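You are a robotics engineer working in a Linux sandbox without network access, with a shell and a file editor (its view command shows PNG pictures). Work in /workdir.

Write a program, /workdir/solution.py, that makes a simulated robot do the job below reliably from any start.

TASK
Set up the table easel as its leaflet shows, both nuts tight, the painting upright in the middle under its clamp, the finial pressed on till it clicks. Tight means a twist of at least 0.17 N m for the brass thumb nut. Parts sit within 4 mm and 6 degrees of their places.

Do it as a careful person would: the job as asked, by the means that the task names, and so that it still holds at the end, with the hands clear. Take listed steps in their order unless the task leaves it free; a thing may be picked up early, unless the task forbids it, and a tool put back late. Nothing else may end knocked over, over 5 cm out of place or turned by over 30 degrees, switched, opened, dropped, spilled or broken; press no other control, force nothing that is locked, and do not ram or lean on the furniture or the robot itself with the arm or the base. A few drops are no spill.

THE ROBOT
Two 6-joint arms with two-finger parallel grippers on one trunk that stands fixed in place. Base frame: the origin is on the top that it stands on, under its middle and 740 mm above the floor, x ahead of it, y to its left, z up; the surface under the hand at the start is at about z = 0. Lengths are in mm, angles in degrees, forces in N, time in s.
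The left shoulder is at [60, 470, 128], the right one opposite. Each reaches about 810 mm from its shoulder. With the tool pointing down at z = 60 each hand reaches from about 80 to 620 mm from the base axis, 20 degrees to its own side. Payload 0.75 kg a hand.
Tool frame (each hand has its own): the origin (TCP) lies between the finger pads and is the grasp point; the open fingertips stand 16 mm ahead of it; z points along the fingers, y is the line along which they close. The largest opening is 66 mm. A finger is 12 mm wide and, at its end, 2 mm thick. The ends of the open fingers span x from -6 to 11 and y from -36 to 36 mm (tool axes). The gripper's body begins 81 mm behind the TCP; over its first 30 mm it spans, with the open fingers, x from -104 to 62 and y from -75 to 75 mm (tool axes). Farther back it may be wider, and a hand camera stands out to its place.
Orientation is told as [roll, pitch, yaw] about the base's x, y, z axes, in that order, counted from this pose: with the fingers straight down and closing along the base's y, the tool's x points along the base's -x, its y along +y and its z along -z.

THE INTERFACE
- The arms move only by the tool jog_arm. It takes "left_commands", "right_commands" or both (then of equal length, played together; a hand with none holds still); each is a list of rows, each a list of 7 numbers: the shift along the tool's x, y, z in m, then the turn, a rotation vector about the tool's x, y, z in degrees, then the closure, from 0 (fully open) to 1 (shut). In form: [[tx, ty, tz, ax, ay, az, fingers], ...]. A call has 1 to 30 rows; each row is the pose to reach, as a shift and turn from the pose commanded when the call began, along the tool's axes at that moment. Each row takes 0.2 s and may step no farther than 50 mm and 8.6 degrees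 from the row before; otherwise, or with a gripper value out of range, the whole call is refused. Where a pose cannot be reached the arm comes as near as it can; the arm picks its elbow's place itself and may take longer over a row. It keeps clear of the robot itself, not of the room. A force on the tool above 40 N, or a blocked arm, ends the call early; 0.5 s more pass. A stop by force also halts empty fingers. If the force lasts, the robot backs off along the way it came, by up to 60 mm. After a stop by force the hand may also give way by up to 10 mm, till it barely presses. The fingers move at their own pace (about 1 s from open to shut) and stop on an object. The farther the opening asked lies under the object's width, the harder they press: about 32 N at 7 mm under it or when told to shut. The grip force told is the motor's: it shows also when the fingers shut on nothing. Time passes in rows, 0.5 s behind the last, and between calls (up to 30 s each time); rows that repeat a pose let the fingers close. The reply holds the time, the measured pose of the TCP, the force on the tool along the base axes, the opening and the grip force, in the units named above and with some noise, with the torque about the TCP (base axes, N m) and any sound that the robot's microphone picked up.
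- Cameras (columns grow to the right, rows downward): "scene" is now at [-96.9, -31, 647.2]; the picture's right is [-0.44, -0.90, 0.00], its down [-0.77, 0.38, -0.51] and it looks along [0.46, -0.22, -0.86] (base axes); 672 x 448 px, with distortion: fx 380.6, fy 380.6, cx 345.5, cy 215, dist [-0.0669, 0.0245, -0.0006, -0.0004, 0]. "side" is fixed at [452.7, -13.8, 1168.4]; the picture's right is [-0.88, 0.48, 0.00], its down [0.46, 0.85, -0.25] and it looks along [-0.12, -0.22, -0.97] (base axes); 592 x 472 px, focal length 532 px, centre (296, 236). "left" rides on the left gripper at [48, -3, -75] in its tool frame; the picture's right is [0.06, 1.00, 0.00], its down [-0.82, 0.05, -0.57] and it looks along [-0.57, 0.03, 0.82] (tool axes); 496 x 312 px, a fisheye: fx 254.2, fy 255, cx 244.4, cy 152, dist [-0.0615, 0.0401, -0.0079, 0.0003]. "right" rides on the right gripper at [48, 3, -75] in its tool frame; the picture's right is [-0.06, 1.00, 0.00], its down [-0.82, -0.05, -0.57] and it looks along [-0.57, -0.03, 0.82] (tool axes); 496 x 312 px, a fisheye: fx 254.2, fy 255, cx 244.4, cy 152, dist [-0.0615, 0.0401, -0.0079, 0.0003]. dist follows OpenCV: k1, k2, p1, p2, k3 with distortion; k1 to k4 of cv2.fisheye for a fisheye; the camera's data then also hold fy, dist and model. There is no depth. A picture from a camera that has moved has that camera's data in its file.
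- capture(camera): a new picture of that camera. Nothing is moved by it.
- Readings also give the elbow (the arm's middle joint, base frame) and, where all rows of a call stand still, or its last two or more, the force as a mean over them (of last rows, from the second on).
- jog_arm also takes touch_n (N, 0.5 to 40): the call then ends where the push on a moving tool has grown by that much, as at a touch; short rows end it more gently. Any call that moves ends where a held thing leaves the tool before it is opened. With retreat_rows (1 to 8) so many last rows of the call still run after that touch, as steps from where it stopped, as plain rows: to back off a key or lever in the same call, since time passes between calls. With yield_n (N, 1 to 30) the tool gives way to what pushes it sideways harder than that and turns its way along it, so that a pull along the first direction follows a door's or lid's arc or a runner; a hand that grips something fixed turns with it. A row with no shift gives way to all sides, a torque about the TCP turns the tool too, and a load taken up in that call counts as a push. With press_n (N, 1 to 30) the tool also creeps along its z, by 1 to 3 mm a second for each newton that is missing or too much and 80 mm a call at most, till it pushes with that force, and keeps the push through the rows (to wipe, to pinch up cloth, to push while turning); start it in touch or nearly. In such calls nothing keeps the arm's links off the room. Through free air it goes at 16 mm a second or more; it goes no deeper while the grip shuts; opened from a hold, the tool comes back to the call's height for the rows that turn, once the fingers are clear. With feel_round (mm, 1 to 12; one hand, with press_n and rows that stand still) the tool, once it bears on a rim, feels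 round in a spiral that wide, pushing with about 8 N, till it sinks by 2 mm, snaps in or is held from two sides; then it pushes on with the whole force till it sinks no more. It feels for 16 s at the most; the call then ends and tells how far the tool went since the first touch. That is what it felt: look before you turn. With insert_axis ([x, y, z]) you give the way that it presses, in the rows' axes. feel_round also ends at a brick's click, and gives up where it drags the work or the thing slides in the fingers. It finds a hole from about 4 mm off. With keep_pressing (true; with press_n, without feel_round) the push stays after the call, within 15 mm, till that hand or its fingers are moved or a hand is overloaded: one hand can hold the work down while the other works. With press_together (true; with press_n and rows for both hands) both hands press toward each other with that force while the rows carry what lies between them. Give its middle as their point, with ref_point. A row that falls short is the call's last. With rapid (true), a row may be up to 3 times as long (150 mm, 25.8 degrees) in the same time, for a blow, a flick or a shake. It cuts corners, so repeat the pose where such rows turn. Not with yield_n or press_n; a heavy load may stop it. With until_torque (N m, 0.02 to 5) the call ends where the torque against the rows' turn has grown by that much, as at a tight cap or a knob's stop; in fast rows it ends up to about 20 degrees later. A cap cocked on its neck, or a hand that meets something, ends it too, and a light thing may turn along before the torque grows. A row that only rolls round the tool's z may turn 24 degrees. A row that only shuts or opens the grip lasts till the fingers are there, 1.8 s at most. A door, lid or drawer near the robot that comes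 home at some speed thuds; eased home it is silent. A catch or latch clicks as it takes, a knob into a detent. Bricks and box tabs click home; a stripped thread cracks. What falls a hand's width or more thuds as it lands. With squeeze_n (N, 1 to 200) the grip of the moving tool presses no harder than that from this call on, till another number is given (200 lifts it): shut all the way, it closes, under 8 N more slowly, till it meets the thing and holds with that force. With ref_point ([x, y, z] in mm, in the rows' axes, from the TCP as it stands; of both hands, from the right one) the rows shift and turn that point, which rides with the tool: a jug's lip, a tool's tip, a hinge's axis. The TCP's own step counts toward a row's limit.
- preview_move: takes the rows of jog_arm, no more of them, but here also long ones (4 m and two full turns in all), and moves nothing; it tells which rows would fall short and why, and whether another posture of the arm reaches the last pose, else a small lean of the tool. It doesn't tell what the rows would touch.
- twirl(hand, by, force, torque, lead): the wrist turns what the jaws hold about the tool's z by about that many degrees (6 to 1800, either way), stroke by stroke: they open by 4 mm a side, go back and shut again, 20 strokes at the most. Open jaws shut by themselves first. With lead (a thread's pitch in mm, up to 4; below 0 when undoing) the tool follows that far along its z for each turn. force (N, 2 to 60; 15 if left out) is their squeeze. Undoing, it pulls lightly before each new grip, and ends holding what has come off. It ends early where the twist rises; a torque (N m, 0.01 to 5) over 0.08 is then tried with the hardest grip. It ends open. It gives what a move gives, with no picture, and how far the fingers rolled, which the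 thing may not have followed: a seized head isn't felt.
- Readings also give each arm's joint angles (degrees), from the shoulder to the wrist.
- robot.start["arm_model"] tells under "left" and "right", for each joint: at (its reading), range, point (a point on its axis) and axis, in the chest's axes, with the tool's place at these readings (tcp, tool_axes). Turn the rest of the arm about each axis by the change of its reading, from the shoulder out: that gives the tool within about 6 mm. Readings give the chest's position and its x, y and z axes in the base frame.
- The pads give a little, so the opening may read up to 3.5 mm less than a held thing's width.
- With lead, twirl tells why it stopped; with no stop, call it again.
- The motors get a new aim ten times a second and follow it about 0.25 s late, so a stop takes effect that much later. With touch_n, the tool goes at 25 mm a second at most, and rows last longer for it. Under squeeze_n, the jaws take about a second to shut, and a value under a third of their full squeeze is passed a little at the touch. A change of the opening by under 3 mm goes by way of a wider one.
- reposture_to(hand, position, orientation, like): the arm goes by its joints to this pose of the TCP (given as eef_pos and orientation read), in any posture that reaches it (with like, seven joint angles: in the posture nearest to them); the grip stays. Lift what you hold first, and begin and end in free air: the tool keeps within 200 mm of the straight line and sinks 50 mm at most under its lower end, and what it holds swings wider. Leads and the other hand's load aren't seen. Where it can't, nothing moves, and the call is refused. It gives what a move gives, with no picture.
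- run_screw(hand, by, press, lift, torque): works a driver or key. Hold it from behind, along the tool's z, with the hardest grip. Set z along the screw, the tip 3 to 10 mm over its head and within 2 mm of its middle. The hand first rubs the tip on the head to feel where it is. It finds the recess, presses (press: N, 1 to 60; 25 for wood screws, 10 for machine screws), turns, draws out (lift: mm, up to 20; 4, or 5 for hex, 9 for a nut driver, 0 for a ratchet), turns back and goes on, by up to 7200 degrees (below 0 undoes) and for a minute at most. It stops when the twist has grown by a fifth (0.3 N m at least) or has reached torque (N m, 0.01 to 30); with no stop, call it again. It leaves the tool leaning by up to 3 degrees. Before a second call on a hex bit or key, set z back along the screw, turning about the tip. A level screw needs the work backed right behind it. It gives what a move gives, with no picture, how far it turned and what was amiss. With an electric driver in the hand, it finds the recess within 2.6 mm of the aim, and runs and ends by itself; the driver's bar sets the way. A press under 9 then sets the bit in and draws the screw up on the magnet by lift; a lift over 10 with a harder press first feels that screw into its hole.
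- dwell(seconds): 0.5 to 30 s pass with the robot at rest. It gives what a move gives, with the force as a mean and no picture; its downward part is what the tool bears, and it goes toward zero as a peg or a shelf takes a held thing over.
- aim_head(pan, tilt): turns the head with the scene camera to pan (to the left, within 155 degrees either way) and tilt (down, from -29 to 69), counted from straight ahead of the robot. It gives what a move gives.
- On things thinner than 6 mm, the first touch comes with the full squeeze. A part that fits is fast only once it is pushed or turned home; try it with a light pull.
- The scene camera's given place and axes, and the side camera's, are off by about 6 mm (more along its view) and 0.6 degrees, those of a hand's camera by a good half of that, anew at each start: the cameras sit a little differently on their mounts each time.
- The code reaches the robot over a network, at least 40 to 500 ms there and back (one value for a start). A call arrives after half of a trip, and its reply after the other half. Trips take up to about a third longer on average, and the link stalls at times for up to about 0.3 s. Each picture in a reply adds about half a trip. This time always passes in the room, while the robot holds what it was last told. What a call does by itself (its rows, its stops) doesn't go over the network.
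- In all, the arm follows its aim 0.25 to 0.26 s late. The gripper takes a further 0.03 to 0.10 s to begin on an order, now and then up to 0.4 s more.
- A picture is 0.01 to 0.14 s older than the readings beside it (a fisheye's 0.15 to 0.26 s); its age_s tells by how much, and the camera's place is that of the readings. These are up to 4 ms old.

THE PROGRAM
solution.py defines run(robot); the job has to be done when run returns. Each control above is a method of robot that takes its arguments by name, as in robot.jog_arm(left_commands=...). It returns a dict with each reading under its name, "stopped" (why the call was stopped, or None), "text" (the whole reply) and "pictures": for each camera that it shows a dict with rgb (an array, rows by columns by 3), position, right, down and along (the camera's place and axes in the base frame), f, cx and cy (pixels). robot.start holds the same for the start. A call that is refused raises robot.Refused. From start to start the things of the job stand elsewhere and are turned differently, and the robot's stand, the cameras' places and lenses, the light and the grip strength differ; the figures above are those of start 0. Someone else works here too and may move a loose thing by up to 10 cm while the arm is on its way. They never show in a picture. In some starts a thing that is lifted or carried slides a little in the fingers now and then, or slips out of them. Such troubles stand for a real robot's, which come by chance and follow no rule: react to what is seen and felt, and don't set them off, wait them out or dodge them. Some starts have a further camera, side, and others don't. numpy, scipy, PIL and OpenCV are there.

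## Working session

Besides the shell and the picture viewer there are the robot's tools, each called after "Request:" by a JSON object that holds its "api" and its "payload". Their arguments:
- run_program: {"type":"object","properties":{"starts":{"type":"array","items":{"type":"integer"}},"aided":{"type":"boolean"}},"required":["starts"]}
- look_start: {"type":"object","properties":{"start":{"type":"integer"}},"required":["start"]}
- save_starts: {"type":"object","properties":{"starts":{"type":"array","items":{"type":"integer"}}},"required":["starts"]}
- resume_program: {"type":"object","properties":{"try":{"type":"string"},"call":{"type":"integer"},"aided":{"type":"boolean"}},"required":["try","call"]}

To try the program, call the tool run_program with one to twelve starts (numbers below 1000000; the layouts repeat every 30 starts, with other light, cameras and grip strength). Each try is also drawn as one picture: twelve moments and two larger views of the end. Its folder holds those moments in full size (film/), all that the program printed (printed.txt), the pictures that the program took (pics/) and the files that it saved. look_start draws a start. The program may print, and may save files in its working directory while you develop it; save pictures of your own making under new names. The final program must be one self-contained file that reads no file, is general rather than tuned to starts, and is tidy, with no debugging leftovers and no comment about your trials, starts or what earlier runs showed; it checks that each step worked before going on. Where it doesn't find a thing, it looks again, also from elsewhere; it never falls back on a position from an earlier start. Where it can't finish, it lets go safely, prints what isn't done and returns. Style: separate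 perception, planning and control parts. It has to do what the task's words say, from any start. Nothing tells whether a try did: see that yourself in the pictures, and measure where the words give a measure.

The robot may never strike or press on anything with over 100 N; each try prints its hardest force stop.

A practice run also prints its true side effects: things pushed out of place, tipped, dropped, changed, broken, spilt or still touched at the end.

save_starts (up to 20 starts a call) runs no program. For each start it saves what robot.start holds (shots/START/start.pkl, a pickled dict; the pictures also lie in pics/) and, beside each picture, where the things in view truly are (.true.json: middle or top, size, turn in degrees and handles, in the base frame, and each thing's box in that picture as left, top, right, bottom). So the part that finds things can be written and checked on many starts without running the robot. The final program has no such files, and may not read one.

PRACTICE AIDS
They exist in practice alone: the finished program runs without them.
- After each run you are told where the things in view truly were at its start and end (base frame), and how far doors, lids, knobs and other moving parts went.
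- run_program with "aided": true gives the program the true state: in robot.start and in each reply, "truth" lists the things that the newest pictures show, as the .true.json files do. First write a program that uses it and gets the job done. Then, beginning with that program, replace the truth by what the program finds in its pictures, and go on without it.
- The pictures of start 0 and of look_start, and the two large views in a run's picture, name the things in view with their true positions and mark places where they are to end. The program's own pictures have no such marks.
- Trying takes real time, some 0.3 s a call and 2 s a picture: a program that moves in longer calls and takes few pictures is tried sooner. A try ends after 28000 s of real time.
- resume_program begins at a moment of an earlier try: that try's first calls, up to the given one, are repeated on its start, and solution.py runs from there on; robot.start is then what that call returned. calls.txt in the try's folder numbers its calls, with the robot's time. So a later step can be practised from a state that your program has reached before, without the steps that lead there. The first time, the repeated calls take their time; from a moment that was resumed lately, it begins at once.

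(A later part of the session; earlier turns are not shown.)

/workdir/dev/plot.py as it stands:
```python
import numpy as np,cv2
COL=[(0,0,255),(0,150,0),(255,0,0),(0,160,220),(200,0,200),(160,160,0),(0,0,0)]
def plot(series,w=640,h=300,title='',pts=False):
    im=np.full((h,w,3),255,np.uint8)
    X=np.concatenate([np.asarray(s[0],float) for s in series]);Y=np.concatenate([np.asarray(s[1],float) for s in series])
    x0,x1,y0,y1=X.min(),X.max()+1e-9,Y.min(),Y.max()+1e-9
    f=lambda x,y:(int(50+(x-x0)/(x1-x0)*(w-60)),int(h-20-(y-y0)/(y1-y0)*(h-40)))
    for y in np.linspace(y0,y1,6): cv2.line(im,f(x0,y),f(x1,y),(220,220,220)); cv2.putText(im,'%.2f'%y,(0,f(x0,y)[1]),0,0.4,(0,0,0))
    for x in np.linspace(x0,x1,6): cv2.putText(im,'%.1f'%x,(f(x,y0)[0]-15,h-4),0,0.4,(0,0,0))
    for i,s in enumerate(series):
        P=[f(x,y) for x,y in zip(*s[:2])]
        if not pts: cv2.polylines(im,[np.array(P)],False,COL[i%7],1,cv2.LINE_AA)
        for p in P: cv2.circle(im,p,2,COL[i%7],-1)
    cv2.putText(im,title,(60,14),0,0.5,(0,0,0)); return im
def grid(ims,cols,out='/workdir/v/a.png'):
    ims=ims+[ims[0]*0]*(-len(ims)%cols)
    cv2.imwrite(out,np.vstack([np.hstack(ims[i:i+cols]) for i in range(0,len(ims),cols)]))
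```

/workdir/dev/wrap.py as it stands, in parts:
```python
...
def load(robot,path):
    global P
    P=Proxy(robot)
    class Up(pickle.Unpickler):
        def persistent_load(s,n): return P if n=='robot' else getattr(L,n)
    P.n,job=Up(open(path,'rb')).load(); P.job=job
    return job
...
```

```bash
cd /workdir && cat src/p30_vision.py src/p32_find.py src/p35_calib.py
```

```text
# ----------------------------------------------------------------------------
# Perception: lenses, and the fit of a shape's edges to a picture
# ----------------------------------------------------------------------------
class View:
    """One picture with its lens. Points are given in the camera's own axes."""

    ZOOM = 2
    GAMMA = 2.2

    def __init__(self, picture, place=None, doubt=np.zeros((6, 6)), blockers=()):
        """The camera's place may be known better than it is told; doubt is its covariance."""
        self.doubt, self.blockers = doubt, list(blockers)
        self.rgb = np.asarray(picture["rgb"], np.float32)
        self.size = np.array(self.rgb.shape[1::-1])
        self.focal = np.array([picture["f"], picture.get("fy", picture["f"])], float)
        self.centre = np.array([picture["cx"], picture["cy"]], float)
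        self.fisheye = picture.get("model") == "fisheye"
        self.dist = np.array(picture.get("dist", np.zeros(5)), float)
        u, _, vt = np.linalg.svd(np.array([picture["right"], picture["down"], picture["along"]], float).T)
        self.pose = pose(picture["position"], u @ vt) if place is None else place
        red, green, blue = np.moveaxis(cv2.GaussianBlur((self.rgb / 255) ** self.GAMMA, (0, 0), 0.6), 2, 0)
        channels = np.dstack([(red + green + blue) / 3, red - blue, green - (red + blue) / 2])
        self.level = self.GAMMA * (cv2.GaussianBlur(channels[..., 0], (0, 0), 1.5) + 0.18 ** self.GAMMA)
        large = cv2.resize(channels, None, fx=self.ZOOM, fy=self.ZOOM, interpolation=cv2.INTER_CUBIC)
        self.slopes = [cv2.Sobel(large, cv2.CV_32F, i, 1 - i, scale=self.ZOOM / 8) for i in (1, 0)]

    def _fisheye_gain(self, angle):
        return np.polyval(np.r_[self.dist[3::-1], 1], angle ** 2)

    def _distort(self, x, y):
        k1, k2, p1, p2, k3 = self.dist
        r2 = np.minimum(x * x + y * y, 4.0)
        gain = 1 + r2 * (k1 + r2 * (k2 + r2 * k3))
        return x * gain + 2 * p1 * x * y + p2 * (r2 + 2 * x * x), y * gain + p1 * (r2 + 2 * y * y) + 2 * p2 * x * y

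    def project(self, points):
        x, y, z = np.moveaxis(points, -1, 0)
        if self.fisheye:
            off_axis = np.maximum(np.hypot(x, y), 1e-9)
            angle = np.minimum(np.arctan2(off_axis, z), 1.4)
            scale = angle * self._fisheye_gain(angle) / off_axis
            x, y = x * scale, y * scale
        else:
            x, y = self._distort(x / np.maximum(z, 1e-3), y / np.maximum(z, 1e-3))
        return np.stack([x, y], axis=-1) * self.focal + self.centre

    def rays(self, pixels):
        seen_x, seen_y = np.moveaxis((np.asarray(pixels, float) - self.centre) / self.focal, -1, 0)
        if self.fisheye:
            seen = angle = np.maximum(np.hypot(seen_x, seen_y), 1e-9)
            for _ in range(8):
                angle = seen / self._fisheye_gain(angle)
            return np.stack([seen_x * np.sin(angle) / seen, seen_y * np.sin(angle) / seen, np.cos(angle)], axis=-1)
        x, y = seen_x, seen_y
        for _ in range(10):
            bent_x, bent_y = self._distort(x, y)
            x, y = x + seen_x - bent_x, y + seen_y - bent_y
        return unit(np.stack([x, y, np.ones_like(x)], axis=-1))

    def shows(self, pixels, margin=3):
        inside = np.all((pixels > margin) & (pixels < self.size - 1 - margin), axis=-1)
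        if self.fisheye:
            inside &= np.linalg.norm((pixels - self.centre) / self.focal, axis=-1) < 0.97
        return inside

    def colours(self, pixels):
        return sample(self.rgb, pixels)

    def edge_strength(self, pixels, normals):
        """How sharply the colour changes across the normals, and only across them, at rows of pixels."""
        along_x, along_y = (sample(slope, (pixels + 0.5) * self.ZOOM - 0.5) for slope in self.slopes)
        nx, ny = normals[..., :1], normals[..., 1:]
        across = np.linalg.norm(along_x * nx + along_y * ny, axis=-1)
        along = np.linalg.norm(along_y * nx - along_x * ny, axis=-1)
        return np.maximum(across - 0.7 * along, 0)

    def edge_merits(self):
        """For each direction of the normal, a map of how much each pixel looks like an edge (0 to 1)."""
        along_x, along_y = (cv2.resize(slope, tuple(self.size), interpolation=cv2.INTER_AREA) for slope in self.slopes)
        xx, xy, yy = ((a * b).sum(axis=2) for a, b in ((along_x, along_x), (along_x, along_y), (along_y, along_y)))
        maps = []
        for angle in np.arange(DIRECTIONS) * np.pi / DIRECTIONS:
            cos, sin = np.float32(np.cos(angle)), np.float32(np.sin(angle))
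            across = np.maximum(xx * cos * cos + 2 * xy * cos * sin + yy * sin * sin, 0)
            contrast = np.maximum(np.sqrt(across) - 0.7 * np.sqrt(np.maximum(xx + yy - across, 0)), 0) / self.level
            maps.append(np.pad(contrast / (contrast + CLEAR_EDGE), MARGIN))
        return np.array(maps)

    def slid_merits(self, pixels, normals, extent):
        """The mean merit of edge pixels, for every slide of them all by up to extent (columns, rows)."""
        direction = np.round(np.arctan2(normals[:, 1], normals[:, 0]) * DIRECTIONS / np.pi).astype(int) % DIRECTIONS
        windows = np.lib.stride_tricks.sliding_window_view(self.edge_merits, tuple(2 * extent[::-1] + 1), axis=(1, 2))
        corner = np.clip(np.round(pixels).astype(int) + MARGIN - extent, 0, np.array(windows.shape[2:0:-1]) - 1)
        return windows[direction, corner[:, 1], corner[:, 0]].mean(axis=0)


DIRECTIONS, MARGIN = 12, 60
FAINT_EDGE, CLEAR_EDGE, SWELL = 0.018, 0.07, 0.25


def sample(image, pixels):
    """The image's values at an array of (column, row) places."""
    flat = np.asarray(pixels, np.float32).reshape(-1, 2)
    width = 4096
    grid = np.resize(flat, (len(flat) // width + 1, width, 2))
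    values = cv2.remap(image, grid, None, cv2.INTER_LINEAR, borderMode=cv2.BORDER_REPLICATE)
    return values.reshape((-1,) + image.shape[2:])[:len(flat)].reshape(np.shape(pixels)[:-1] + image.shape[2:])


def visible_edges(view, shape, frame, blockers=()):
    """Edge points, tangents and outward directions (in the shape's axes) that the view shows with the shape at frame."""
    eye = inverse(frame)[:3, 3]
    points, tangents, outward = shape.edges(eye)
    pixels = view.project(apply(frame, points))
    keep = np.flatnonzero(view.shows(pixels) & (np.linalg.norm(np.cross(tangents, unit(eye - points)), axis=1) > 0.06))
    lifted = (points + 0.15 * outward)[keep]
    hidden = shape.hides(lifted, eye)
    for other, other_frame in blockers:
        relative = inverse(other_frame) @ frame
        hidden |= other.hides(apply(relative, lifted), apply(relative, eye))
    keep = keep[~hidden]
    keep = keep[np.sort(np.unique(np.round(pixels[keep]) @ (1, 4096), return_index=True)[1])]
    return points[keep], tangents[keep], outward[keep]


def edge_pixels(view, frames, points, tangents):
    """Where edge points lie in the picture, and the normals there; for one frame or a stack of them."""
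    rotation, position = np.swapaxes(frames[..., :3, :3], -1, -2), frames[..., None, :3, 3]
    pixels = view.project(points @ rotation + position)
    along = unit(view.project((points + 0.2 * tangents) @ rotation + position) - pixels)
    return pixels, np.stack([-along[..., 1], along[..., 0]], axis=-1)


def find_edges(view, pixels, normals, reach):
    """For each pixel, the offset along its normal to the likeliest edge, and that edge's clearness (0 to 1)."""
    steps = np.arange(-reach - 0.5, reach + 0.75, 0.5)
    places = pixels[:, None] + steps[:, None] * normals[:, None]
    strength = view.edge_strength(places, normals[:, None])
    before, at, after = strength[:, :-2], strength[:, 1:-1], strength[:, 2:]
    contrast = at / sample(view.level, places[:, 1:-1])
    merit = ((at >= before) & (at > after)) * np.sqrt(contrast) * np.exp(-0.5 * (steps[1:-1] / (0.7 * reach)) ** 2)
    rows, best = np.arange(len(pixels)), merit.argmax(axis=1)
    before, at, after = before[rows, best], at[rows, best], after[rows, best]
    offsets = steps[1:-1][best] + 0.25 * (after - before) / np.maximum(2 * at - before - after, 1e-6)
    clearness = np.clip((contrast[rows, best] - FAINT_EDGE) / (CLEAR_EDGE - FAINT_EDGE), 0, 1) * (merit[rows, best] > 0)
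    return np.where(clearness > 0, offsets, 0), clearness


def pixel_rates(view, frame, points):
    """How points move in the picture with a twist of their shape: an array of points by 2 by 6."""
    pixels = view.project(apply(frame, points))
    return np.stack([view.project(apply(frame @ from_twist(0.01 * twist), points)) - pixels for twist in np.eye(6)], -1) / 0.01


def edge_rates(view, frame, points, normals, outward):
    """How edge points move along their normals with a twist of their shape and, seventh, as it swells."""
    rates = np.einsum("ni,nij->nj", normals, pixel_rates(view, frame, points))
    return np.c_[rates, (rates[:, :3] * outward).sum(axis=1)]


def with_swell(covariance):
    """The information of a prior on a shape's twist and on how much fatter it shows than it is."""
    information = np.pad(np.linalg.inv(covariance), (0, 1))
    information[6, 6] = SWELL ** -2
    return information


def spreads(*sigmas):
    return np.diag(np.square(np.array(sigmas, float)))


def carried(covariance, frame):
    """A twist's covariance, told anew for a frame that rides along and lies at frame."""
    back = frame[:3, :3].T
    lever = np.cross(np.eye(3), frame[:3, 3]).T * np.pi / 180
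    adjoint = np.block([[back, back @ lever], [np.zeros((3, 3)), back]])
    return adjoint @ covariance @ adjoint.T


ROUGH, FINE = spreads(10, 10, 0.3, 0.2, 0.2, 7), spreads(2, 2, 0.3, 0.2, 0.2, 2)
PLAY, STUCK = spreads(0.7, 0.7, 0.4, 1.2, 1.2, 1.5), spreads(1, 1, 9, 2, 2, 2)
GRIP, SLIP = spreads(0.9, 0.5, 0.7, 1.5, 2.5, 1.5), spreads(3, 0.6, 4, 1.5, 5, 1.5)
"""Covariances: of a part on the table, seen from afar and from near; of one on the easel, seated or maybe not;
and of one in the fingers, as taken or maybe slipped, told in the tool's axes at the pinch."""


class Fit(collections.namedtuple("Fit", "frame covariance share count")):
    """A frame with its covariance, and the share and count of the edge points that were matched there."""

    @property
    def evidence(self):
        """How many more points were matched than a wrong fit may match by chance."""
        return self.count * (1 - 0.5 / max(self.share, 0.1))


def fit_shape(view, shape, guess, covariance, blockers=(), start=None, reaches=(5, 3.5, 2.5, 2, 1.5)):
    """Lays the shape's edges on the picture's. The guess and its covariance weigh in as prior knowledge."""
    prior = with_swell(covariance)
    frame = guess if start is None else start
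    information, matched = prior, np.zeros(1)
    for reach in reaches:
        points, tangents, outward = visible_edges(view, shape, frame, blockers)
        if len(points) < 8:
            return Fit(guess, covariance, 0.0, 0)
        pixels, normals = edge_pixels(view, frame, points, tangents)
        offsets, clearness = find_edges(view, pixels, normals, reach)
        rates = edge_rates(view, frame, points, normals, outward)
        away = np.r_[to_twist(inverse(guess) @ frame), 0]
        change = np.zeros(7)
        for softness in np.array([0.7, 0.45, 0.3, 0.3]) * reach:
            weights = clearness / (1 + ((offsets - rates @ change) / softness) ** 2) ** 2
            information = prior + rates.T @ (rates * weights[:, None])
            change = np.linalg.solve(information, rates.T @ (weights * offsets) - prior @ away)
        frame = frame @ from_twist(change[:6])
        matched = (clearness > 0.1) & (np.abs(offsets - rates @ change) < 0.8)
    return Fit(frame, np.linalg.inv(information)[:6, :6], matched.mean(), int(matched.sum()))


def search_shape(view, shape, guess, covariance, blockers=(), tries=3):
    """Like fit_shape, for a guess that may be far off: first slides the edges over the picture, in steps along
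    the doubt that changes their pattern the most."""
    points, tangents, _ = visible_edges(view, shape, guess, blockers)
    if len(points) < 8:
        return Fit(guess, covariance, 0.0, 0)
    every = max(1, len(points) // 150)
    points, tangents = points[::every], tangents[::every]
    root = np.linalg.cholesky(covariance)
    rates = pixel_rates(view, guess, points) @ root
    slide_rates = rates.mean(axis=0)
    _, gains, doubts = np.linalg.svd((rates - slide_rates).reshape(-1, 6) / np.sqrt(len(points)), full_matrices=False)
    scatter = slide_rates @ doubts[1:].T @ doubts[1:] @ slide_rates.T + np.eye(2)
    extent = np.minimum(np.ceil(3 * np.sqrt(np.diag(scatter))), MARGIN).astype(int)
    slides = np.stack(np.meshgrid(*(np.arange(-side, side + 1) for side in extent)), axis=-1).reshape(-1, 2)
    distances = np.einsum("ni,ij,nj->n", slides, np.linalg.inv(scatter), slides)
    twist_for_slide = root @ doubts[1:].T @ doubts[1:] @ slide_rates.T @ np.linalg.inv(scatter)
    count = min(int(2.7 * gains[0] / 1.3), 25)
    starts = []
    for amount in np.arange(-count, count + 1) * 2.7 / (count + 0.5):
        frame = guess @ from_twist(amount * root @ doubts[0])
        pixels, normals = edge_pixels(view, frame, points, tangents)
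        scores = view.slid_merits(pixels, normals, extent).ravel() * np.exp(-0.012 * (distances + amount ** 2))
        for _ in range(tries):
            best = scores.argmax()
            starts.append((scores[best], frame, pixels.mean(axis=0) + slides[best], twist_for_slide @ slides[best]))
            scores = scores * (np.abs(slides - slides[best]).max(axis=1) > 3)
    fits = [fit_shape(view, shape, guess, covariance, blockers, reaches=(3, 2.5, 2, 1.5))]
    for _, frame, aim, twist in sorted(starts, key=lambda start: -start[0])[:tries]:
        frame = moved(frame, guess[:3, :3] @ twist[:3]) @ pose(rotation=turn(twist[3:]))
        centre = apply(frame, points.mean(axis=0))
        miss = aim - view.project(apply(frame, points)).mean(axis=0)
        frame = moved(frame, view.rays(view.project(centre) + miss) * np.linalg.norm(centre) - centre)
        fits.append(fit_shape(view, shape, guess, covariance, blockers, frame))
    prior = np.linalg.inv(covariance)
    aways = [to_twist(inverse(guess) @ fit.frame) for fit in fits]
    return max(zip(fits, aways), key=lambda pair: pair[0].evidence - 0.3 * pair[1] @ prior @ pair[1])[0]


def locate(view, kind, frame, doubt, others=(), tries=3, rides_along=False):
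    """Searches for a part about a frame in the room, with the other things in the way; the fit is told in the room."""
    to_camera = inverse(view.pose)
    guess = to_camera @ frame
    blockers = view.blockers + [(other.kind.shape, to_camera @ other.frame) for other in others]
    fit = search_shape(view, kind.shape, guess, doubt if rides_along else doubt + carried(view.doubt, guess), blockers, tries)
    return fit._replace(frame=view.pose @ fit.frame)


def doubt_left(view, kind, frame, doubt, blockers, point):
    """The variances along a part's axes that would stay for a point of it if the view showed the part at frame."""
    points, tangents, outward = visible_edges(view, kind.shape, frame, blockers)
    rates = edge_rates(view, frame, points, edge_pixels(view, frame, points, tangents)[1], outward)
    return np.diag(carried(np.linalg.inv(with_swell(doubt) + 0.5 * rates.T @ rates)[:6, :6], pose(point)))[:3]
# ----------------------------------------------------------------------------
# Perception: finding things anywhere in a picture, by colour and outline
# ----------------------------------------------------------------------------
TABLE = np.array([(-20.0, 620.0), (-660.0, 280.0)])
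COLOURS = {"light wood": ((0.09, 0.36), (-0.56, -0.15), (-0.85, 2)), "dark wood": ((0.12, 0.7), (-0.6, -0.04), (-2.6, -0.35)),
           "brass": ((0.03, 0.4), (-3, -0.48), (-1.6, 2)), "green": ((-0.4, -0.055), (-0.3, -0.04), (-1.3, 0.3)),
           "painted": ((-1, -0.035), (-1.5, 0.2), (-1.2, 2)), "white": ((-0.05, 0.08), (-0.15, 0.03), (0.09, 2)),
           "red": ((0.28, 3), (-0.22, 0.3), (-2, 2)), "blue": ((-2, 0.1), (-0.05, 3), (-2.5, -0.12))}
"""The ranges of log(red / green), log(blue / green) and log(green), counted from the table's grey."""

Find = collections.namedtuple("Find", "merit frame")


def table_grid(spacing, limits=TABLE):
    xs, ys = np.meshgrid(*(np.arange(low, high, spacing) for low, high in limits))
    return np.c_[xs.ravel(), ys.ravel(), np.zeros(xs.size)]


@functools.cache
def probes(kind):
    """Points well within a part for each of its colours, and points that span its outline."""
    chance, inner = np.random.default_rng(0), collections.defaultdict(list)
    for solid, colour in zip(kind.shape.solids, kind.colours):
        points = apply(solid.frame, chance.uniform(*solid.bounds, size=(400, 3)))
        depth = min(1.5, np.ptp(solid.bounds, axis=0).min() / 4)
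        points = points[(solid.distance(points) < -depth) & kind.shape.contains(points)]
        inner[colour].extend(points[:int(np.ptp(solid.bounds, axis=0).prod() ** (1 / 3) * 3) + 1])
    hull = kind.shape.points[ConvexHull(kind.shape.points).vertices]
    return ({colour: chance.permutation(points)[:48] for colour, points in inner.items()}, chance.permutation(hull)[:32])


class Finder:
    """Looks for things in a view, apart from what is known to show in it."""

    def __init__(self, view, hiding=Bulk()):
        self.view, self.to_camera, self.known, self.maps = view, inverse(view.pose), [], {}
        self.free = view.shows(np.dstack(np.meshgrid(*map(np.arange, view.size))), 1).astype(np.float32)
        self.cover(Bulk.joined([hiding, *(shape.bulk.at(view.pose @ frame) for shape, frame in view.blockers)]))
        red, green, blue = np.moveaxis(np.log(cv2.GaussianBlur(view.rgb, (0, 0), 0.7) + 8), 2, 0)
        tones = np.dstack([red - green, blue - green, green])
        pixels = self.pixels(table_grid(12))
        table = sample(tones, pixels[view.shows(pixels)])
        table = table[(table[:, 2] > np.log(70)) & (np.abs(table[:, :2]).max(axis=1) < 0.18)]
        self.tones = tones - (np.median(table, axis=0) if len(table) else np.float32([0, 0, 4.9]))
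        burnt = self.tones[red > np.log(250)]
        self.tones[red > np.log(250), 0] = np.maximum(burnt[:, 0], np.minimum(-0.8 * burnt[:, 1], 0.2))

    def pixels(self, points):
        return self.view.project(apply(self.to_camera, points))

    def cover(self, bulk):
        corners = np.array(list(itertools.product(np.linspace(-1, 1, 3), repeat=3)))
        for frame, half in zip(bulk.frames, bulk.halves):
            pixels = self.pixels(apply(frame, corners * half))
            if self.view.shows(pixels).any():
                outline = cv2.convexHull(np.clip(pixels, -2000, 2000).round().astype(np.int32))
                cv2.fillConvexPoly(self.free, outline, 0.0)

    def add(self, *things):
        self.known += things
        self.cover(Bulk.joined(thing.bulk.grown(12 if thing.kind is LEAFLET else 2) for thing in things))

    def shown(self, kind, frame, others):
        """The pixels of those points within a part that are in view and that no other thing hides, and their share."""
        points = apply(self.to_camera @ frame, next(iter(probes(kind)[0].values())))
        pixels = self.view.project(points)
        is_shown = self.view.shows(pixels)
        for shape, place in self.view.blockers + [(other.kind.shape, self.to_camera @ other.frame) for other in others]:
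            is_shown &= ~shape.hides(apply(inverse(place), points), inverse(place)[:3, 3])
        return pixels[is_shown], is_shown.mean()

    def colour_share(self, kind, frame, others):
        pixels, share = self.shown(kind, frame, others)
        return sample(self.likeness(kind.colours[0]), pixels).mean() if share else 0.0

    def likeness(self, colour):
        """A map of how much each pixel has the colour (0 to 1)."""
        if colour not in self.maps and colour == "printed":
            paper = cv2.morphologyEx(self.tones[..., 2], cv2.MORPH_CLOSE, np.ones((9, 9)))
            ink = cv2.GaussianBlur(np.minimum(paper - self.tones[..., 2], 0.3), (0, 0), 3)
            ink = cv2.morphologyEx(ink, cv2.MORPH_CLOSE, np.ones((15, 15)))
            self.maps[colour] = np.clip(np.minimum(ink / 0.04 - 0.5, paper / 0.1 + 1.5), 0, 1)
        if colour not in self.maps:
            low, high = np.float32(COLOURS[colour]).T
            within = np.minimum(self.tones - low, high - self.tones) / np.float32([0.04, 0.06, 0.12])
            self.maps[colour] = np.clip(within.min(axis=2) + 0.5, 0, 1)
        return self.maps[colour]

    def share(self, colour, pixels):
        """For rows of pixels, how much of the free ones have the colour, and how much of them is free."""
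        free = sample(self.free, pixels)
        return (sample(self.likeness(colour), pixels) * free).sum(axis=1) / (free.sum(axis=1) + 1), free.mean(axis=1)

    def colour_merits(self, kind, frame, shifts):
        """For shifts of a frame: how much more a part there would have its colour within its outline than round it."""
        inner, hull = probes(kind)
        merits = np.zeros(len(shifts))
        for colour, points in inner.items():
            share, free = self.share(colour, self.pixels(shifts[:, None] + apply(frame, points)))
            merits += share * np.minimum(2 * free, 0.7 + 0.3 * free) / len(inner)
        likely = np.flatnonzero(merits > 0.25)
        if len(likely):
            angles = np.arange(16) * np.pi / 8
            ways = np.c_[np.cos(angles), np.sin(angles)]
            pixels = self.pixels(shifts[likely, None] + apply(frame, hull))
            rim = np.take_along_axis(pixels, (pixels @ ways.T).argmax(axis=1)[..., None], axis=1) + 3.5 * ways
            rim = np.concatenate([rim + share * (np.roll(rim, 1, axis=1) - rim) for share in (0.2, 0.5, 0.8)], axis=1)
            merits[likely] -= 0.8 * self.share(kind.colours[0], rim)[0]
        return merits

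    def guesses(self, kind, rests, limits):
        """Frames of a part that rests on the table in one of some poses, by colour alone, the best first."""
        colour, points = next(iter(probes(kind)[0].items()))
        near, found = cv2.blur(self.likeness(colour) * self.free, (9, 9)), []
        grid = table_grid(2 + min(np.prod(np.sort(kind.shape.high - kind.shape.low)[:2]) ** 0.5 / 8, 10), limits)
        pixels = functools.cache(lambda height: self.pixels(grid + height * Z))
        for rest in rests:
            middle = apply(rest, points.mean(axis=0))
            spots = grid[sample(near, pixels(round(middle[2]))) > 0.04] - middle * (1, 1, 0)
            merits = self.colour_merits(kind, rest, spots)
            found += [Find(merits[index], moved(rest, spots[index])) for index in np.argsort(-merits)[:60]]
        return sorted((find for find in found if find.merit > 0.2), key=lambda find: -find.merit)

    def verified(self, kind, frame):
        """The fit of a part's edges about a frame, with the merit of edges and colour together."""
        doubt = lying_doubt(frame, 3 + kind.shape.radius / 15, 5)
        fit = locate(self.view, kind, frame, doubt, self.known, 3 + int(kind.shape.radius / 40), rides_along=True)
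        return Find(min(fit.share, fit.count / 16) + self.colour_merits(kind, fit.frame, np.zeros((1, 3)))[0], fit.frame)

    def find(self, kind, rests, limits=TABLE):
        """The best fit of a part in one of its resting poses."""
        tried, best = [], Find(0.0, None)
        for guess in self.guesses(kind, rests, limits):
            if len(tried) > 4 + len(rests) / 12 or guess.merit + 1.15 < best.merit:
                break
            if not any(is_alike(kind, guess.frame, other) for other in tried):
                tried.append(guess.frame)
                best = max(best, self.verified(kind, guess.frame), key=lambda find: find.merit)
        return best


def upright_poses(kind):
    return [spin(Z, yaw) for yaw in np.arange(0, kind.symmetry or 1, 15 if kind.shape.radius < 40 else 7.5)]


def lying_doubt(frame, across, yaw):
    """The covariance of a part that rests on the table in whatever pose, told in its own axes."""
    return carried(spreads(across, across, 0.3, 0.2, 0.2, yaw), pose(rotation=frame))


def is_alike(kind, frame, other):
    """Whether a part would show about the same at two frames."""
    away = np.linalg.norm(apply(frame, kind.shape.centre) - apply(other, kind.shape.centre))
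    return away < 8 + kind.shape.radius / 10 and any(np.trace(frame[:3, :3].T @ (other @ like)[:3, :3]) > 2.7
                                                    for like in kind.turns)


def find_side_wall(finder):
    """The shaded line where the wall at the robot's right meets the table, as the x axis of a frame."""
    frames = [lying(250, y, yaw) for y, yaw in itertools.product(np.arange(-720.0, -550, 2), np.arange(-6, 6.1, 0.5))]
    points = np.array([apply(frame, np.linspace(-200, 300, 60)[:, None] * X) for frame in frames])
    table, wall = (finder.pixels(points + aside * Y) for aside in (7, -7))
    free = np.prod([sample(finder.free, pixels) * finder.view.shows(pixels) for pixels in (table, wall)], axis=0)
    steps = np.minimum(np.abs(sample(finder.tones, table) - sample(finder.tones, wall)).sum(axis=2), 0.3)
    merits = (steps * free).sum(axis=1) / (free.sum(axis=1) + 20) / 0.3
    return Find(merits.max(), frames[merits.argmax()])
# ----------------------------------------------------------------------------
# Perception: what an arm's joint readings and its camera's mount are off by
# ----------------------------------------------------------------------------
MOUNT_DOUBT = spreads(4, 4, 7, 0.3, 0.3, 0.3)
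POSE_NOISE = spreads(0.45, 0.45, 0.45, 0.1, 0.1, 0.1)


def whitener(covariance):
    return np.linalg.inv(np.linalg.cholesky(covariance))


class Calibration:
    """Fits the joints' offsets, the camera's mount and the base's place on the table to sightings of the base."""

    def __init__(self, side, base, base_sigmas):
        self.side, self.rough_base = side, base
        self.sigmas = np.array([0.6, 0.6, 0.6, 3, 3, 3, *np.sqrt(np.diag(MOUNT_DOUBT)), *base_sigmas])
        self.state, self.covariance = np.zeros(15), spreads(*self.sigmas)
        self.sightings, self.fingers = [], None

    def unpacked(self, state):
        return state[:6], NOMINAL_MOUNT[self.side] @ from_twist(state[6:12]), self.rough_base @ lying(*state[12:])

    def base_in_camera(self, state, reading):
        offsets, mount, base = self.unpacked(state)
        return inverse(tool_at(self.side, reading + offsets) @ mount) @ base

    def expected(self, reading):
        """Where the camera should see the base at these joint readings, and the covariance of that."""
        frame = self.base_in_camera(self.state, reading)
        rates = np.array([to_twist(inverse(frame) @ self.base_in_camera(self.state + 0.01 * step, reading)) / 0.01
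                          for step in np.eye(15)]).T
        return frame, rates @ self.covariance @ rates.T + carried(POSE_NOISE, frame)

    def residuals(self, state):
        parts = [state / self.sigmas]
        for reading, frame, weight in self.sightings:
            parts.append(weight @ to_twist(inverse(frame) @ self.base_in_camera(state, reading)))
        if self.fingers:
            miss = to_twist(inverse(self.unpacked(state)[1] @ self.fingers.frame))
            parts.append(whitener(self.fingers.covariance) @ miss)
        return np.concatenate(parts)

    def add(self, view, reading, others):
        """Takes up a picture made with open fingers; tells whether the base showed in it."""
        tool = inverse(NOMINAL_MOUNT[self.side])
        fingers = search_shape(view, OPEN_FINGERS, tool, carried(MOUNT_DOUBT, tool), tries=6)
        if fingers.share > (self.fingers.share if self.fingers else 0.6):
            self.fingers = fingers
            self.solve()
        guess, doubt = self.expected(reading)
        _, mount, base = self.unpacked(self.state)
        blockers = finger_blockers(mount, FULL_OPENING)
        blockers += [(other.kind.shape, guess @ inverse(base) @ other.frame) for other in others]
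        fit = search_shape(view, BASE.shape, guess, 2 * doubt + spreads(1, 1, 1, 0.3, 0.3, 0.3), blockers, tries=8)
        if fit.share < 0.62 or fit.count < 120:
            return False
        self.sightings.append((reading, fit.frame, whitener(fit.covariance + carried(POSE_NOISE, fit.frame))))
        self.solve()
        return True

    def solve(self):
        result = least_squares(self.residuals, self.state, loss="soft_l1", f_scale=2.5, xtol=1e-4)
        self.state, self.covariance = result.x, np.linalg.inv(result.jac.T @ result.jac)
```

```bash
cd /workdir && cat solution.py | head -80; ls dev; cat dev/lib.py; cat dev/mk0.sh; python3 -c "
import pickle, numpy as np
d=pickle.load(open('runs/041_start1/guard.pkl','rb'))
print(len(d))
import collections
print(collections.Counter((r[5] is None, str(r[6])[:60]) for r in d))
print(sorted(set(r[0] for r in d)), sorted(set(r[1] for r in d)), sorted(set(r[2] for r in d)), sorted(set(r[3] for r in d)))
"
```

```text
import sys,pickle; sys.path.insert(0,'/workdir/dev')
from lib import *
def run(robot):
    job=Job(robot); arm=job.arms['right']; out=[]
    for a in job.arms.values():
        a.regain_aim(); a.travel([a.joints,PARKED])
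    def tool(R,b,z,yaw,tilt): return shift(60,-470)@spin(Z,b)@shift(R,0,z)@spin(Z,yaw)@POINTING_DOWN@spin(Y,tilt)
    arm.travel([arm.joints,posture('right',tool(240,0,280,0,0))])
    for b in (-15,10,30,55):
        for yaw,tilt,z in [(y,t,15) for y in (-30,-12,0,12,30) for t in (0,15,28,40)]+[(y,t,15) for y in (-60,-90,90,140,-155) for t in (0,-28)]+[(0,0,60),(0,20,60),(0,0,100),(90,0,60)]:
            lo,hi,why=90,186,''
            for _ in range(6):
                R=(lo+hi)/2; t=tool(R,b,z,yaw,tilt)
                r=robot.preview_move(**arm.commands([tool(230,b,z+100,yaw,tilt),t]))['text']
                if 'fall short' in r: lo=R; why=r
                else: hi=R
            out.append((b,yaw,tilt,z,hi,tool(hi,b,z,yaw,tilt),why))
    pickle.dump(out,open('guard.pkl','wb'))
__pycache__
cam.py
dm.py
dx.py
errdata.pkl
errfit0.py
errfit1.py
errfit2.py
errfit3.py
fing.pkl
fing0.py
fing1.py
fit_b.py
fit_c.py
fit_d.py
fr.py
fr2.py
fr3.py
gt.py
jq.py
kin.py
lg.sh
lib.py
lk.py
mk.sh
mk0.sh
mkm.sh
mos.py
mot.py
plot.py
rf.py
sm.py
surv.py
t_blind.py
t_col.py
t_dim.py
t_find.py
t_held.py
t_ped.py
t_plan.py
t_search.py
t_self.py
t_wall.py
t_why.py
tab.py
tab2.py
top.py
truth.py
why.py
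wrap.py
zoom.py
import glob as _g, sys, os, pickle, json
sys.path.insert(0,'/workdir/dev')
for _f in sorted(_g.glob('/workdir/src/p*.py')): exec(compile(open(_f).read(),_f,'exec'))
import cam as C
from plot import plot, grid
np.set_printoptions(suppress=True,linewidth=200,precision=3)
def edge_rates6(v,fr,P,nm): return np.einsum('ni,nij->nj',nm,pixel_rates(v,fr,P))
def V(run,n,side='right'):
    d=_g.glob(f'/workdir/runs/{run}*')[0]
    return View(C.loadpic(f'{d}/pics/{n:03d}_{side}.png'))
def overlay(view,items,k=2,box=None,blockers=(),flip=False,gamma=1.0,label=None):
    im=cv2.resize((255*(view.rgb[:,:,::-1]/255)**gamma).astype(np.uint8),None,fx=k,fy=k,interpolation=cv2.INTER_CUBIC)
    cols=[(255,0,0),(0,0,255),(0,160,0),(255,0,255),(0,255,255),(255,255,0)]
    for i,(sh,fr) in enumerate(items):
        P,T,_=visible_edges(view,sh,fr,list(blockers)+[it for j,it in enumerate(items) if j!=i])
        if len(P)==0: continue
        for u in (view.project(apply(fr,P))+0.5)*k-0.5: cv2.circle(im,(int(u[0]*16),int(u[1]*16)),14,cols[i%6],-1,cv2.LINE_AA,4)
    if box is not None:
        x,y,w,h=[int(v) for v in box]; x=int(np.clip(x,0,view.size[0]-w)); y=int(np.clip(y,0,view.size[1]-h)); im=im[y*k:(y+h)*k,x*k:(x+w)*k]
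    im=np.ascontiguousarray(im[::-1,::-1] if flip else im)
    if label: cv2.putText(im,label,(4,16),0,0.55,(0,0,255),2)
    return im
def around(view,fr,p,w,h):
    u=view.project(apply(fr,p)); return (u[0]-w/2,u[1]-h/2,w,h)
def refine(make,par,obs,iters=4,reach=2.0,fixed=(),psig=3.0,verbose=True):
    """Joint fit of shape parameters and per-picture poses. obs: list of dict(view,frame,blockers,guess,cov)."""
    names=[k for k in par if k not in fixed]; par=dict(par); p0=dict(par)
    for it in range(iters):
        sh=make(**par); alts=[make(**dict(par,**{k:par[k]+0.02})) for k in names]
        n=len(names); H=np.eye(n)/psig**2; g=np.array([p0[k]-par[k] for k in names])/psig**2
        for o in obs:
            f=fit_shape(o['view'],sh,o['guess'],o['cov'],o.get('blockers',()),o['frame'],reaches=(reach,reach,1.5)); o['frame']=fr=f.frame; o['fit']=f; v=o['view']
            P,T,_=visible_edges(v,sh,fr,o.get('blockers',()))
            if len(P)<8: continue
            px,nm=edge_pixels(v,fr,P,T); off,cl=find_edges(v,px,nm,reach); J=edge_rates6(v,fr,P,nm)
            from scipy.spatial import cKDTree
            eye=inverse(fr)[:3,3]; K=[]
            for a in alts:
                Q,TQ,_=a.edges(eye); d,i=cKDTree(np.c_[Q,2*abs(TQ)]).query(np.c_[P,2*abs(T)]); D=Q[i]-P; D-=T*(D*T).sum(1)[:,None]; D[np.linalg.norm(D,axis=1)>0.15]=0
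                K.append(((v.project(apply(fr,P+D))-px)*nm).sum(1)/0.02)
            K=np.array(K).T; w=cl/(1+(off/(0.4*reach))**2)**2
            A=J.T@(J*w[:,None])+np.linalg.inv(o['cov']); B=K.T@(J*w[:,None])
            H+=K.T@(K*w[:,None])-B@np.linalg.solve(A,B.T); g+=K.T@(w*off)-B@np.linalg.solve(A,J.T@(w*off)-np.linalg.solve(o['cov'],to_twist(inverse(o['guess'])@fr)))
        d=np.linalg.solve(H,g)
        for k,x in zip(names,d): par[k]+=x
    sd=np.sqrt(np.diag(np.linalg.inv(H)))
    if verbose: print('  '.join('%s=%.2f(%.2f)'%(k,par[k],s) for k,s in zip(names,sd)))
    return par
#!/bin/bash
cat > /workdir/solution.py <<E
import sys; sys.path.insert(0,'/workdir/dev')
import wrap as W
from lib import *
def run(robot):
    W.install(); W.steps(W.begin(robot),-1,$1)
E
136
Counter({(False, 'right hand would fall short: row 2 (row 2: the arm would mee'): 134, (False, 'right hand would fall short: row 1, 2 (row 1: joint 6 at its'): 2})
[-15, 10, 30, 55] [-155, -90, -60, -30, -12, 0, 12, 30, 90, 140] [-28, 0, 15, 20, 28, 40] [15, 60, 100]
```

```bash
cd /workdir && cat dev/wrap.py; cat dev/t_plan.py; cat dev/mkm.sh; cat dev/sm.py
```

```text
"""Development harness: logging, overlays, checkpoints."""
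import lib as L, pickle, time, os, traceback, numpy as np, cv2
from lib import *
class Proxy:
    def __init__(s,robot,n=0): s.r,s.n,s.start,s.t,s.truth=robot,n,robot.start,robot.start.get('t',0),robot.start.get('truth')
    def __getattr__(s,name):
        f=getattr(s.r,name)
        if name=='Refused': return f
        def call(**k):
            s.n+=1; r=f(**k); s.t=r.get('t',s.t); s.last=r
            if r.get('pictures'): s.pic=list(r['pictures'].values())[0]
            if r.get('truth') and r.get('pictures'): s.truth=r['truth']
            extra=[l for l in r['text'].split('\n') if l.strip() and not any(l.startswith(w) for w in ('t:','left_','right_','chest','head pan')) and 'joints allow' not in l]
            if extra and name not in('capture','aim_head','preview_move'): log('   reply',name,' / '.join(extra)[:400])
            return r
        return call
MISS=True; P=None; FILE=None
def log(*a):
    global FILE
    if FILE is None: FILE=open('log.txt','w')
    print('[%d %.0fs]'%(P.n,P.t),*[np.round(x,1) if isinstance(x,np.ndarray) else round(float(x),2) if isinstance(x,(float,np.floating)) else x for x in a],file=FILE,flush=True)
def kindof(shape): return next((k.name for k in vars(L).values() if isinstance(k,Kind) and k.shape is shape),'fingers')
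VIEWS=[]; FITS=[]; JOGS=[]; LOOKS=[]; KINDS={id(k):n for n,k in vars(L).items() if isinstance(k,Kind)}
def flush():
    while VIEWS:
        n,v,items=VIEWS.pop(0)
        im=cv2.resize((255*(v.rgb[:,:,::-1]/255)**.8).astype(np.uint8),None,fx=2,fy=2,interpolation=cv2.INTER_CUBIC)
        for i,(sh,fr,bl) in enumerate(items):
            Q,_,_=visible_edges(v,sh,fr,bl)
            if len(Q):
                for u in (v.project(apply(fr,Q))+.5)*2-.5: cv2.circle(im,(int(u[0]*16),int(u[1]*16)),13,[(255,0,0),(0,0,255),(0,200,0),(255,0,255),(255,255,0)][i%5],-1,cv2.LINE_AA,4)
        cv2.imwrite('dbg_%03d.jpg'%n,im[::-1,::-1] if v.fisheye else im,[cv2.IMWRITE_JPEG_QUALITY,92])
def install():
    s0=L.search_shape
    def search(view,shape,guess,cov,blockers=(),tries=3,**k):
        f=s0(view,shape,guess,cov,blockers,tries,**k)
        if getattr(L,'QUIET',False): return f
        if not VIEWS or VIEWS[-1][1] is not view: flush(); VIEWS.append((P.n,view,[]))
        FITS.append(dict(n=P.n,pic=P.pic,pose=view.pose,kind=kindof(shape),guess=guess,cov=cov,fit=tuple(f),blockers=[(kindof(a) if a not in FINGERS else FINGERS.index(a),b) for a,b in blockers]))
        VIEWS[-1][2].append((shape,f.frame,blockers))
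        if shape is not OPEN_FINGERS: log('   fit',kindof(shape),'%.2f/%d'%(f.share,f.count),to_twist(inverse(guess)@f.frame))
        return f
    L.search_shape=search
    def traced(cls,name,show):
        f=getattr(cls,name)
        def g(self,*a,**k):
            r=f(self,*a,**k); show(self,r,*a,**k); return r
        setattr(cls,name,g)
    traced(Job,'choose_work',lambda j,r,st:log(' work',r[0].frame[:3,3],r[1].side,'cost',r[1].cost,'tilt',np.degrees(np.arctan2(r[1].grasp.tool[2,0],-r[1].grasp.tool[2,2])),'w',r[1].grasp.width,'relay' if r[2] is not None else ''))
    fi=Finder.__init__
    def finit(f,view,hiding=Bulk()):
        fi(f,view,hiding); LOOKS.append(dict(n=P.n,pic=P.pic,pose=view.pose,doubt=view.doubt,blockers=[(FINGERS.index(a),b) for a,b in view.blockers],hiding=(hiding.frames,hiding.halves),things=[(KINDS[id(t.kind)],t.frame,t.is_rough) for t in P.job.room.things]))
    Finder.__init__=finit
    ff=Finder.find
    def find(f,kind,*a):
        L.QUIET=True; r=ff(f,kind,*a); L.QUIET=False
        if r.frame is not None:
            log('  find',kind.name,r.merit,r.frame[:3,3].round(),round(yaw_of(r.frame)),'up',r.frame[2,:3])
            if not VIEWS or VIEWS[-1][1] is not f.view: flush(); VIEWS.append((P.n,f.view,[]))
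            VIEWS[-1][2].append((kind.shape,f.to_camera@r.frame,[]))
        return r
    Finder.find=find
    traced(Room,'confirm',lambda rm,r,f,th,*a,**k:log('  confirm',th.kind.name,r,'colour %.2f'%f.colour_share(th.kind,th.frame,rm.others(th)),th.frame[:2,3].round(),round(yaw_of(th.frame))))
    traced(Job,'calibrate',lambda j,r,arm:log(' calibrated',arm.offsets,to_twist(inverse(NOMINAL_MOUNT[arm.side])@arm.mount),j.easel['base'].frame[:3,3],yaw_of(j.easel['base'].frame)))
    traced(Job,'grip',lambda j,r,arm,th,plan:log(' picked',arm.opening,'q',arm.joints.round()))
    traced(Job,'bring',lambda j,r,arm,st:log(' brought; release',r[1],'q',arm.joints.round()))
    traced(Arm,'jog',lambda a,r,*x,**k:JOGS.append(dict(n=P.n,t=P.t,side=a.side,aim=a.aim,reading=a.reading,offsets=a.offsets,F=np.r_[a.reply[a.side+'_force'],a.reply[a.side+'_wrist_torque']],trim=a.trim.copy())))
    traced(Arm,'push',lambda a,r,line,h,*x,**k:MISS and (h<5 or abs(r[2]-h)>2.5) and log('     push',h,'->',r[:3],'F',np.array(a.reply[a.side+'_force']).round()))
    traced(Job,'rub',lambda j,r,arm,st,pr:r and log('     rub ->',arm.miss(pr@arm.in_hand,arm.in_hand)[:3],'F',np.array(arm.reply[arm.side+'_force']).round()))
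    traced(Job,'inspect',lambda j,r,*a:log(' SEATED',r))
    mh=Job.measure_held
    def measure_held(j,arm,view):
        t=arm.as_taken; mh(j,arm,view)
        if arm.as_taken is not t: log('   SLIPPED',to_twist(pose(-PINCH)@arm.as_taken@inverse(t)@pose(PINCH)))
    Job.measure_held=measure_held
    traced(Job,'regrip',lambda j,r,*a:log('  regrip',r))
    traced(Arm,'roll',lambda a,r,ang,**k:abs(ang)<5 and log('  twist %.2f'%a.twist,a.joints[5]))
    traced(Arm,'may_reach',lambda a,r,*x:r or log('  may not reach'))
    m0=Arm.miss
    def miss(self,frame,in_hand=np.eye(4)):
        r=m0(self,frame,in_hand)
        if self.held and MISS==2: log('     miss',r,'F',np.array(self.reply[self.side+'_force']).round(),self.opening)
        return r
    Arm.miss=miss
def save(job,i):
    class Pk(pickle.Pickler):
        def persistent_id(s,o):
            if o is P: return 'robot'
            if isinstance(o,Kind): return KINDS[id(o)]
    for a in job.arms.values(): a.heard=''
    with open('ck_%s.pkl'%i,'wb') as f: Pk(f).dump((P.n,job))
    log('== checkpoint',i)
def load(robot,path):
    global P
    P=Proxy(robot)
    class Up(pickle.Unpickler):
        def persistent_load(s,n): return P if n=='robot' else getattr(L,n)
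    P.n,job=Up(open(path,'rb')).load(); P.job=job
    return job
def begin(robot):
    global P
    P=Proxy(robot); P.job=Job(P); return P.job
def steps(job,a,b):
    try:
        if a<0: job.prepare(); save(job,0); a=0; log('missing',[k.name for k in job.room.missing()],'rough',[t.kind.name for t in job.room.things if t.is_rough and not t.holder])
        for i in range(a,b):
            log('STEP',i,STEPS[i].name); job.mount(STEPS[i]); save(job,i+1)
    except Exception: log(traceback.format_exc()[-900:])
    finish()
def finish():
    pickle.dump(FITS,open('fits.pkl','wb')); pickle.dump(LOOKS,open('looks.pkl','wb')); pickle.dump(JOGS,open('jogs.pkl','wb')); flush(); print('cpu %.0f'%time.process_time())
def load_matching(robot,runs):
    import glob
    best=None
    for r in runs:
        for f in glob.glob(f'/workdir/runs/{r}/ck_*.pkl'):
            job=load(robot,f); d=sum(np.abs(np.array(a.reply[a.side+'_eef_pos'])-robot.start[a.side+'_eef_pos']).sum() for a in job.arms.values())
            if best is None or d<best[0]: best=(d,f)
    job=load(robot,best[1]); job.next=int(best[1].split('ck_')[1][:-4]); log('loaded',*best); return job
import sys,time; sys.path.insert(0,'/workdir/dev')
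from lib import *
from truth import things_from_truth
for s in map(int,sys.argv[1:]) if len(sys.argv)>1 else range(30):
    things=things_from_truth(C.truth(s)); base=[t for t in things if t.kind is BASE][0]; base.step=BASE_STEP; easel={'base':base}; out=[]; t0=time.time()
    for st in STEPS:
        seat=seat_for(st,easel); best=None
        for th in [t for t in things if t.kind is st.kind and t.step is None]:
            obs=Bulk.joined([FIXTURES,Bulk.of([(-600,900),(-900,-592 if s%30 in (10,13,14,16,17,23,24,28) else -640),(0,1200)])]+[t.bulk for t in things if t is not th])
            for side in SIDES:
                p=plan_transfer(side,th,st,seat,obs)
                if best is None or p.cost<best[0].cost: best=(p,th,obs)
                if p.cost<11: break
        if best is None: out.append('?'); th=Thing(st.kind,seat); things.append(th)
        else:
            p,th,obs=best
            if p.grasp is None:
                r=min((plan_relay(side,th,st,seat,obs) for side in SIDES),key=lambda r:r[0].cost)
                out.append('%s:NONE'%st.kind.name[:3] if r[1] is None else '%s:RELAY-%s%.1f(%d,%d)'%(st.kind.name[:3],r[0].side[0],r[0].cost,*r[1][:2,3]))
            else:
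                like,rel=choose_seating(p.side,st,seat,inverse(p.grasp.tool),p.grasp.width,obs).label
                g=p.grasp.tool; tilt=np.degrees(np.arctan2(g[2,0],-g[2,2]))
                if p.cost>4.5 and (st.kind not in (COLLAR,LEDGE) or p.cost>8) or p.side=='left': out.append('%s%s:%.1f/%d%s'%(st.kind.name[:3],'(L)'*(p.side=='left'),p.cost,round(tilt),'+%d'%rel if rel else ''))
        th.frame,th.step=seat,st; easel[st.name]=th
    print(s,' '.join(out),'%.0fs'%(time.time()-t0),flush=True)
#!/bin/bash
# mkm.sh FROM TO RUN... : dev solution resuming from the checkpoint whose arm reading matches robot.start
F=$1; T=$2; shift 2
cat > /workdir/solution.py <<EOT
import sys; sys.path.insert(0,'/workdir/dev')
import wrap as W
from lib import *
def run(robot):
    W.install(); job=W.load_matching(robot,"$*".split()); W.steps(job,job.next,job.next+$T-$F)
EOT
for r in "$@"; do echo $r $(grep "checkpoint $F\$" /workdir/runs/$r/log.txt); done
import sys,glob,re
for d in sorted(glob.glob(f'/workdir/runs/{sys.argv[1]}*')):
    try: L=open(d+'/log.txt').read().split('\n')
    except OSError: print(d,'no log'); continue
    ev=[]; step='prep'; pecks=0
    def close():
        if pecks>2: ev.append(f'{step}:pecks{pecks}')
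    for l in L:
        m=re.match(r'\[(\d+) (\d+)s\] (.*)',l); n,t,x=m.groups() if m else ('','',l)
        if x.startswith('STEP'): close(); step=x.split()[1]; pecks=0
        elif 'push -4.0' in x: pecks+=1
        elif 'SLIPPED' in x: ev.append(f'{step}:slip@{n}')
        elif 'SEATED' in x and float(x.split()[-1])>2.3: ev.append(f'{step}:high{x.split()[-1]}')
        elif 'relay' in x or (' work' in x and 'left' in x): ev.append(f'{step}:'+'left'*('left' in x)+'relay'*('relay' in x))
        elif 'reply' in x and re.search('stop|left the|short|thud|crack',x) and 'twist' not in x and 'torque' not in x: ev.append(f'{step}@{n}:'+x.split('reply')[1][8:70])
        elif 'SETBACK' in x: ev.append(f'{step}@{n}:'+x[8:60].upper())
        elif re.match(r'\w*(lib\.)?\w*(Setback|Error|Interrupted|Refused)',x): ev.append(f'{step}:END '+x[:80])
        elif x.startswith('missing') and x!="missing [] rough []": ev.append(x.replace("'",'').replace('missing [] ',''))
    close()
    print(d.split('start')[-1],'; '.join(ev))
```

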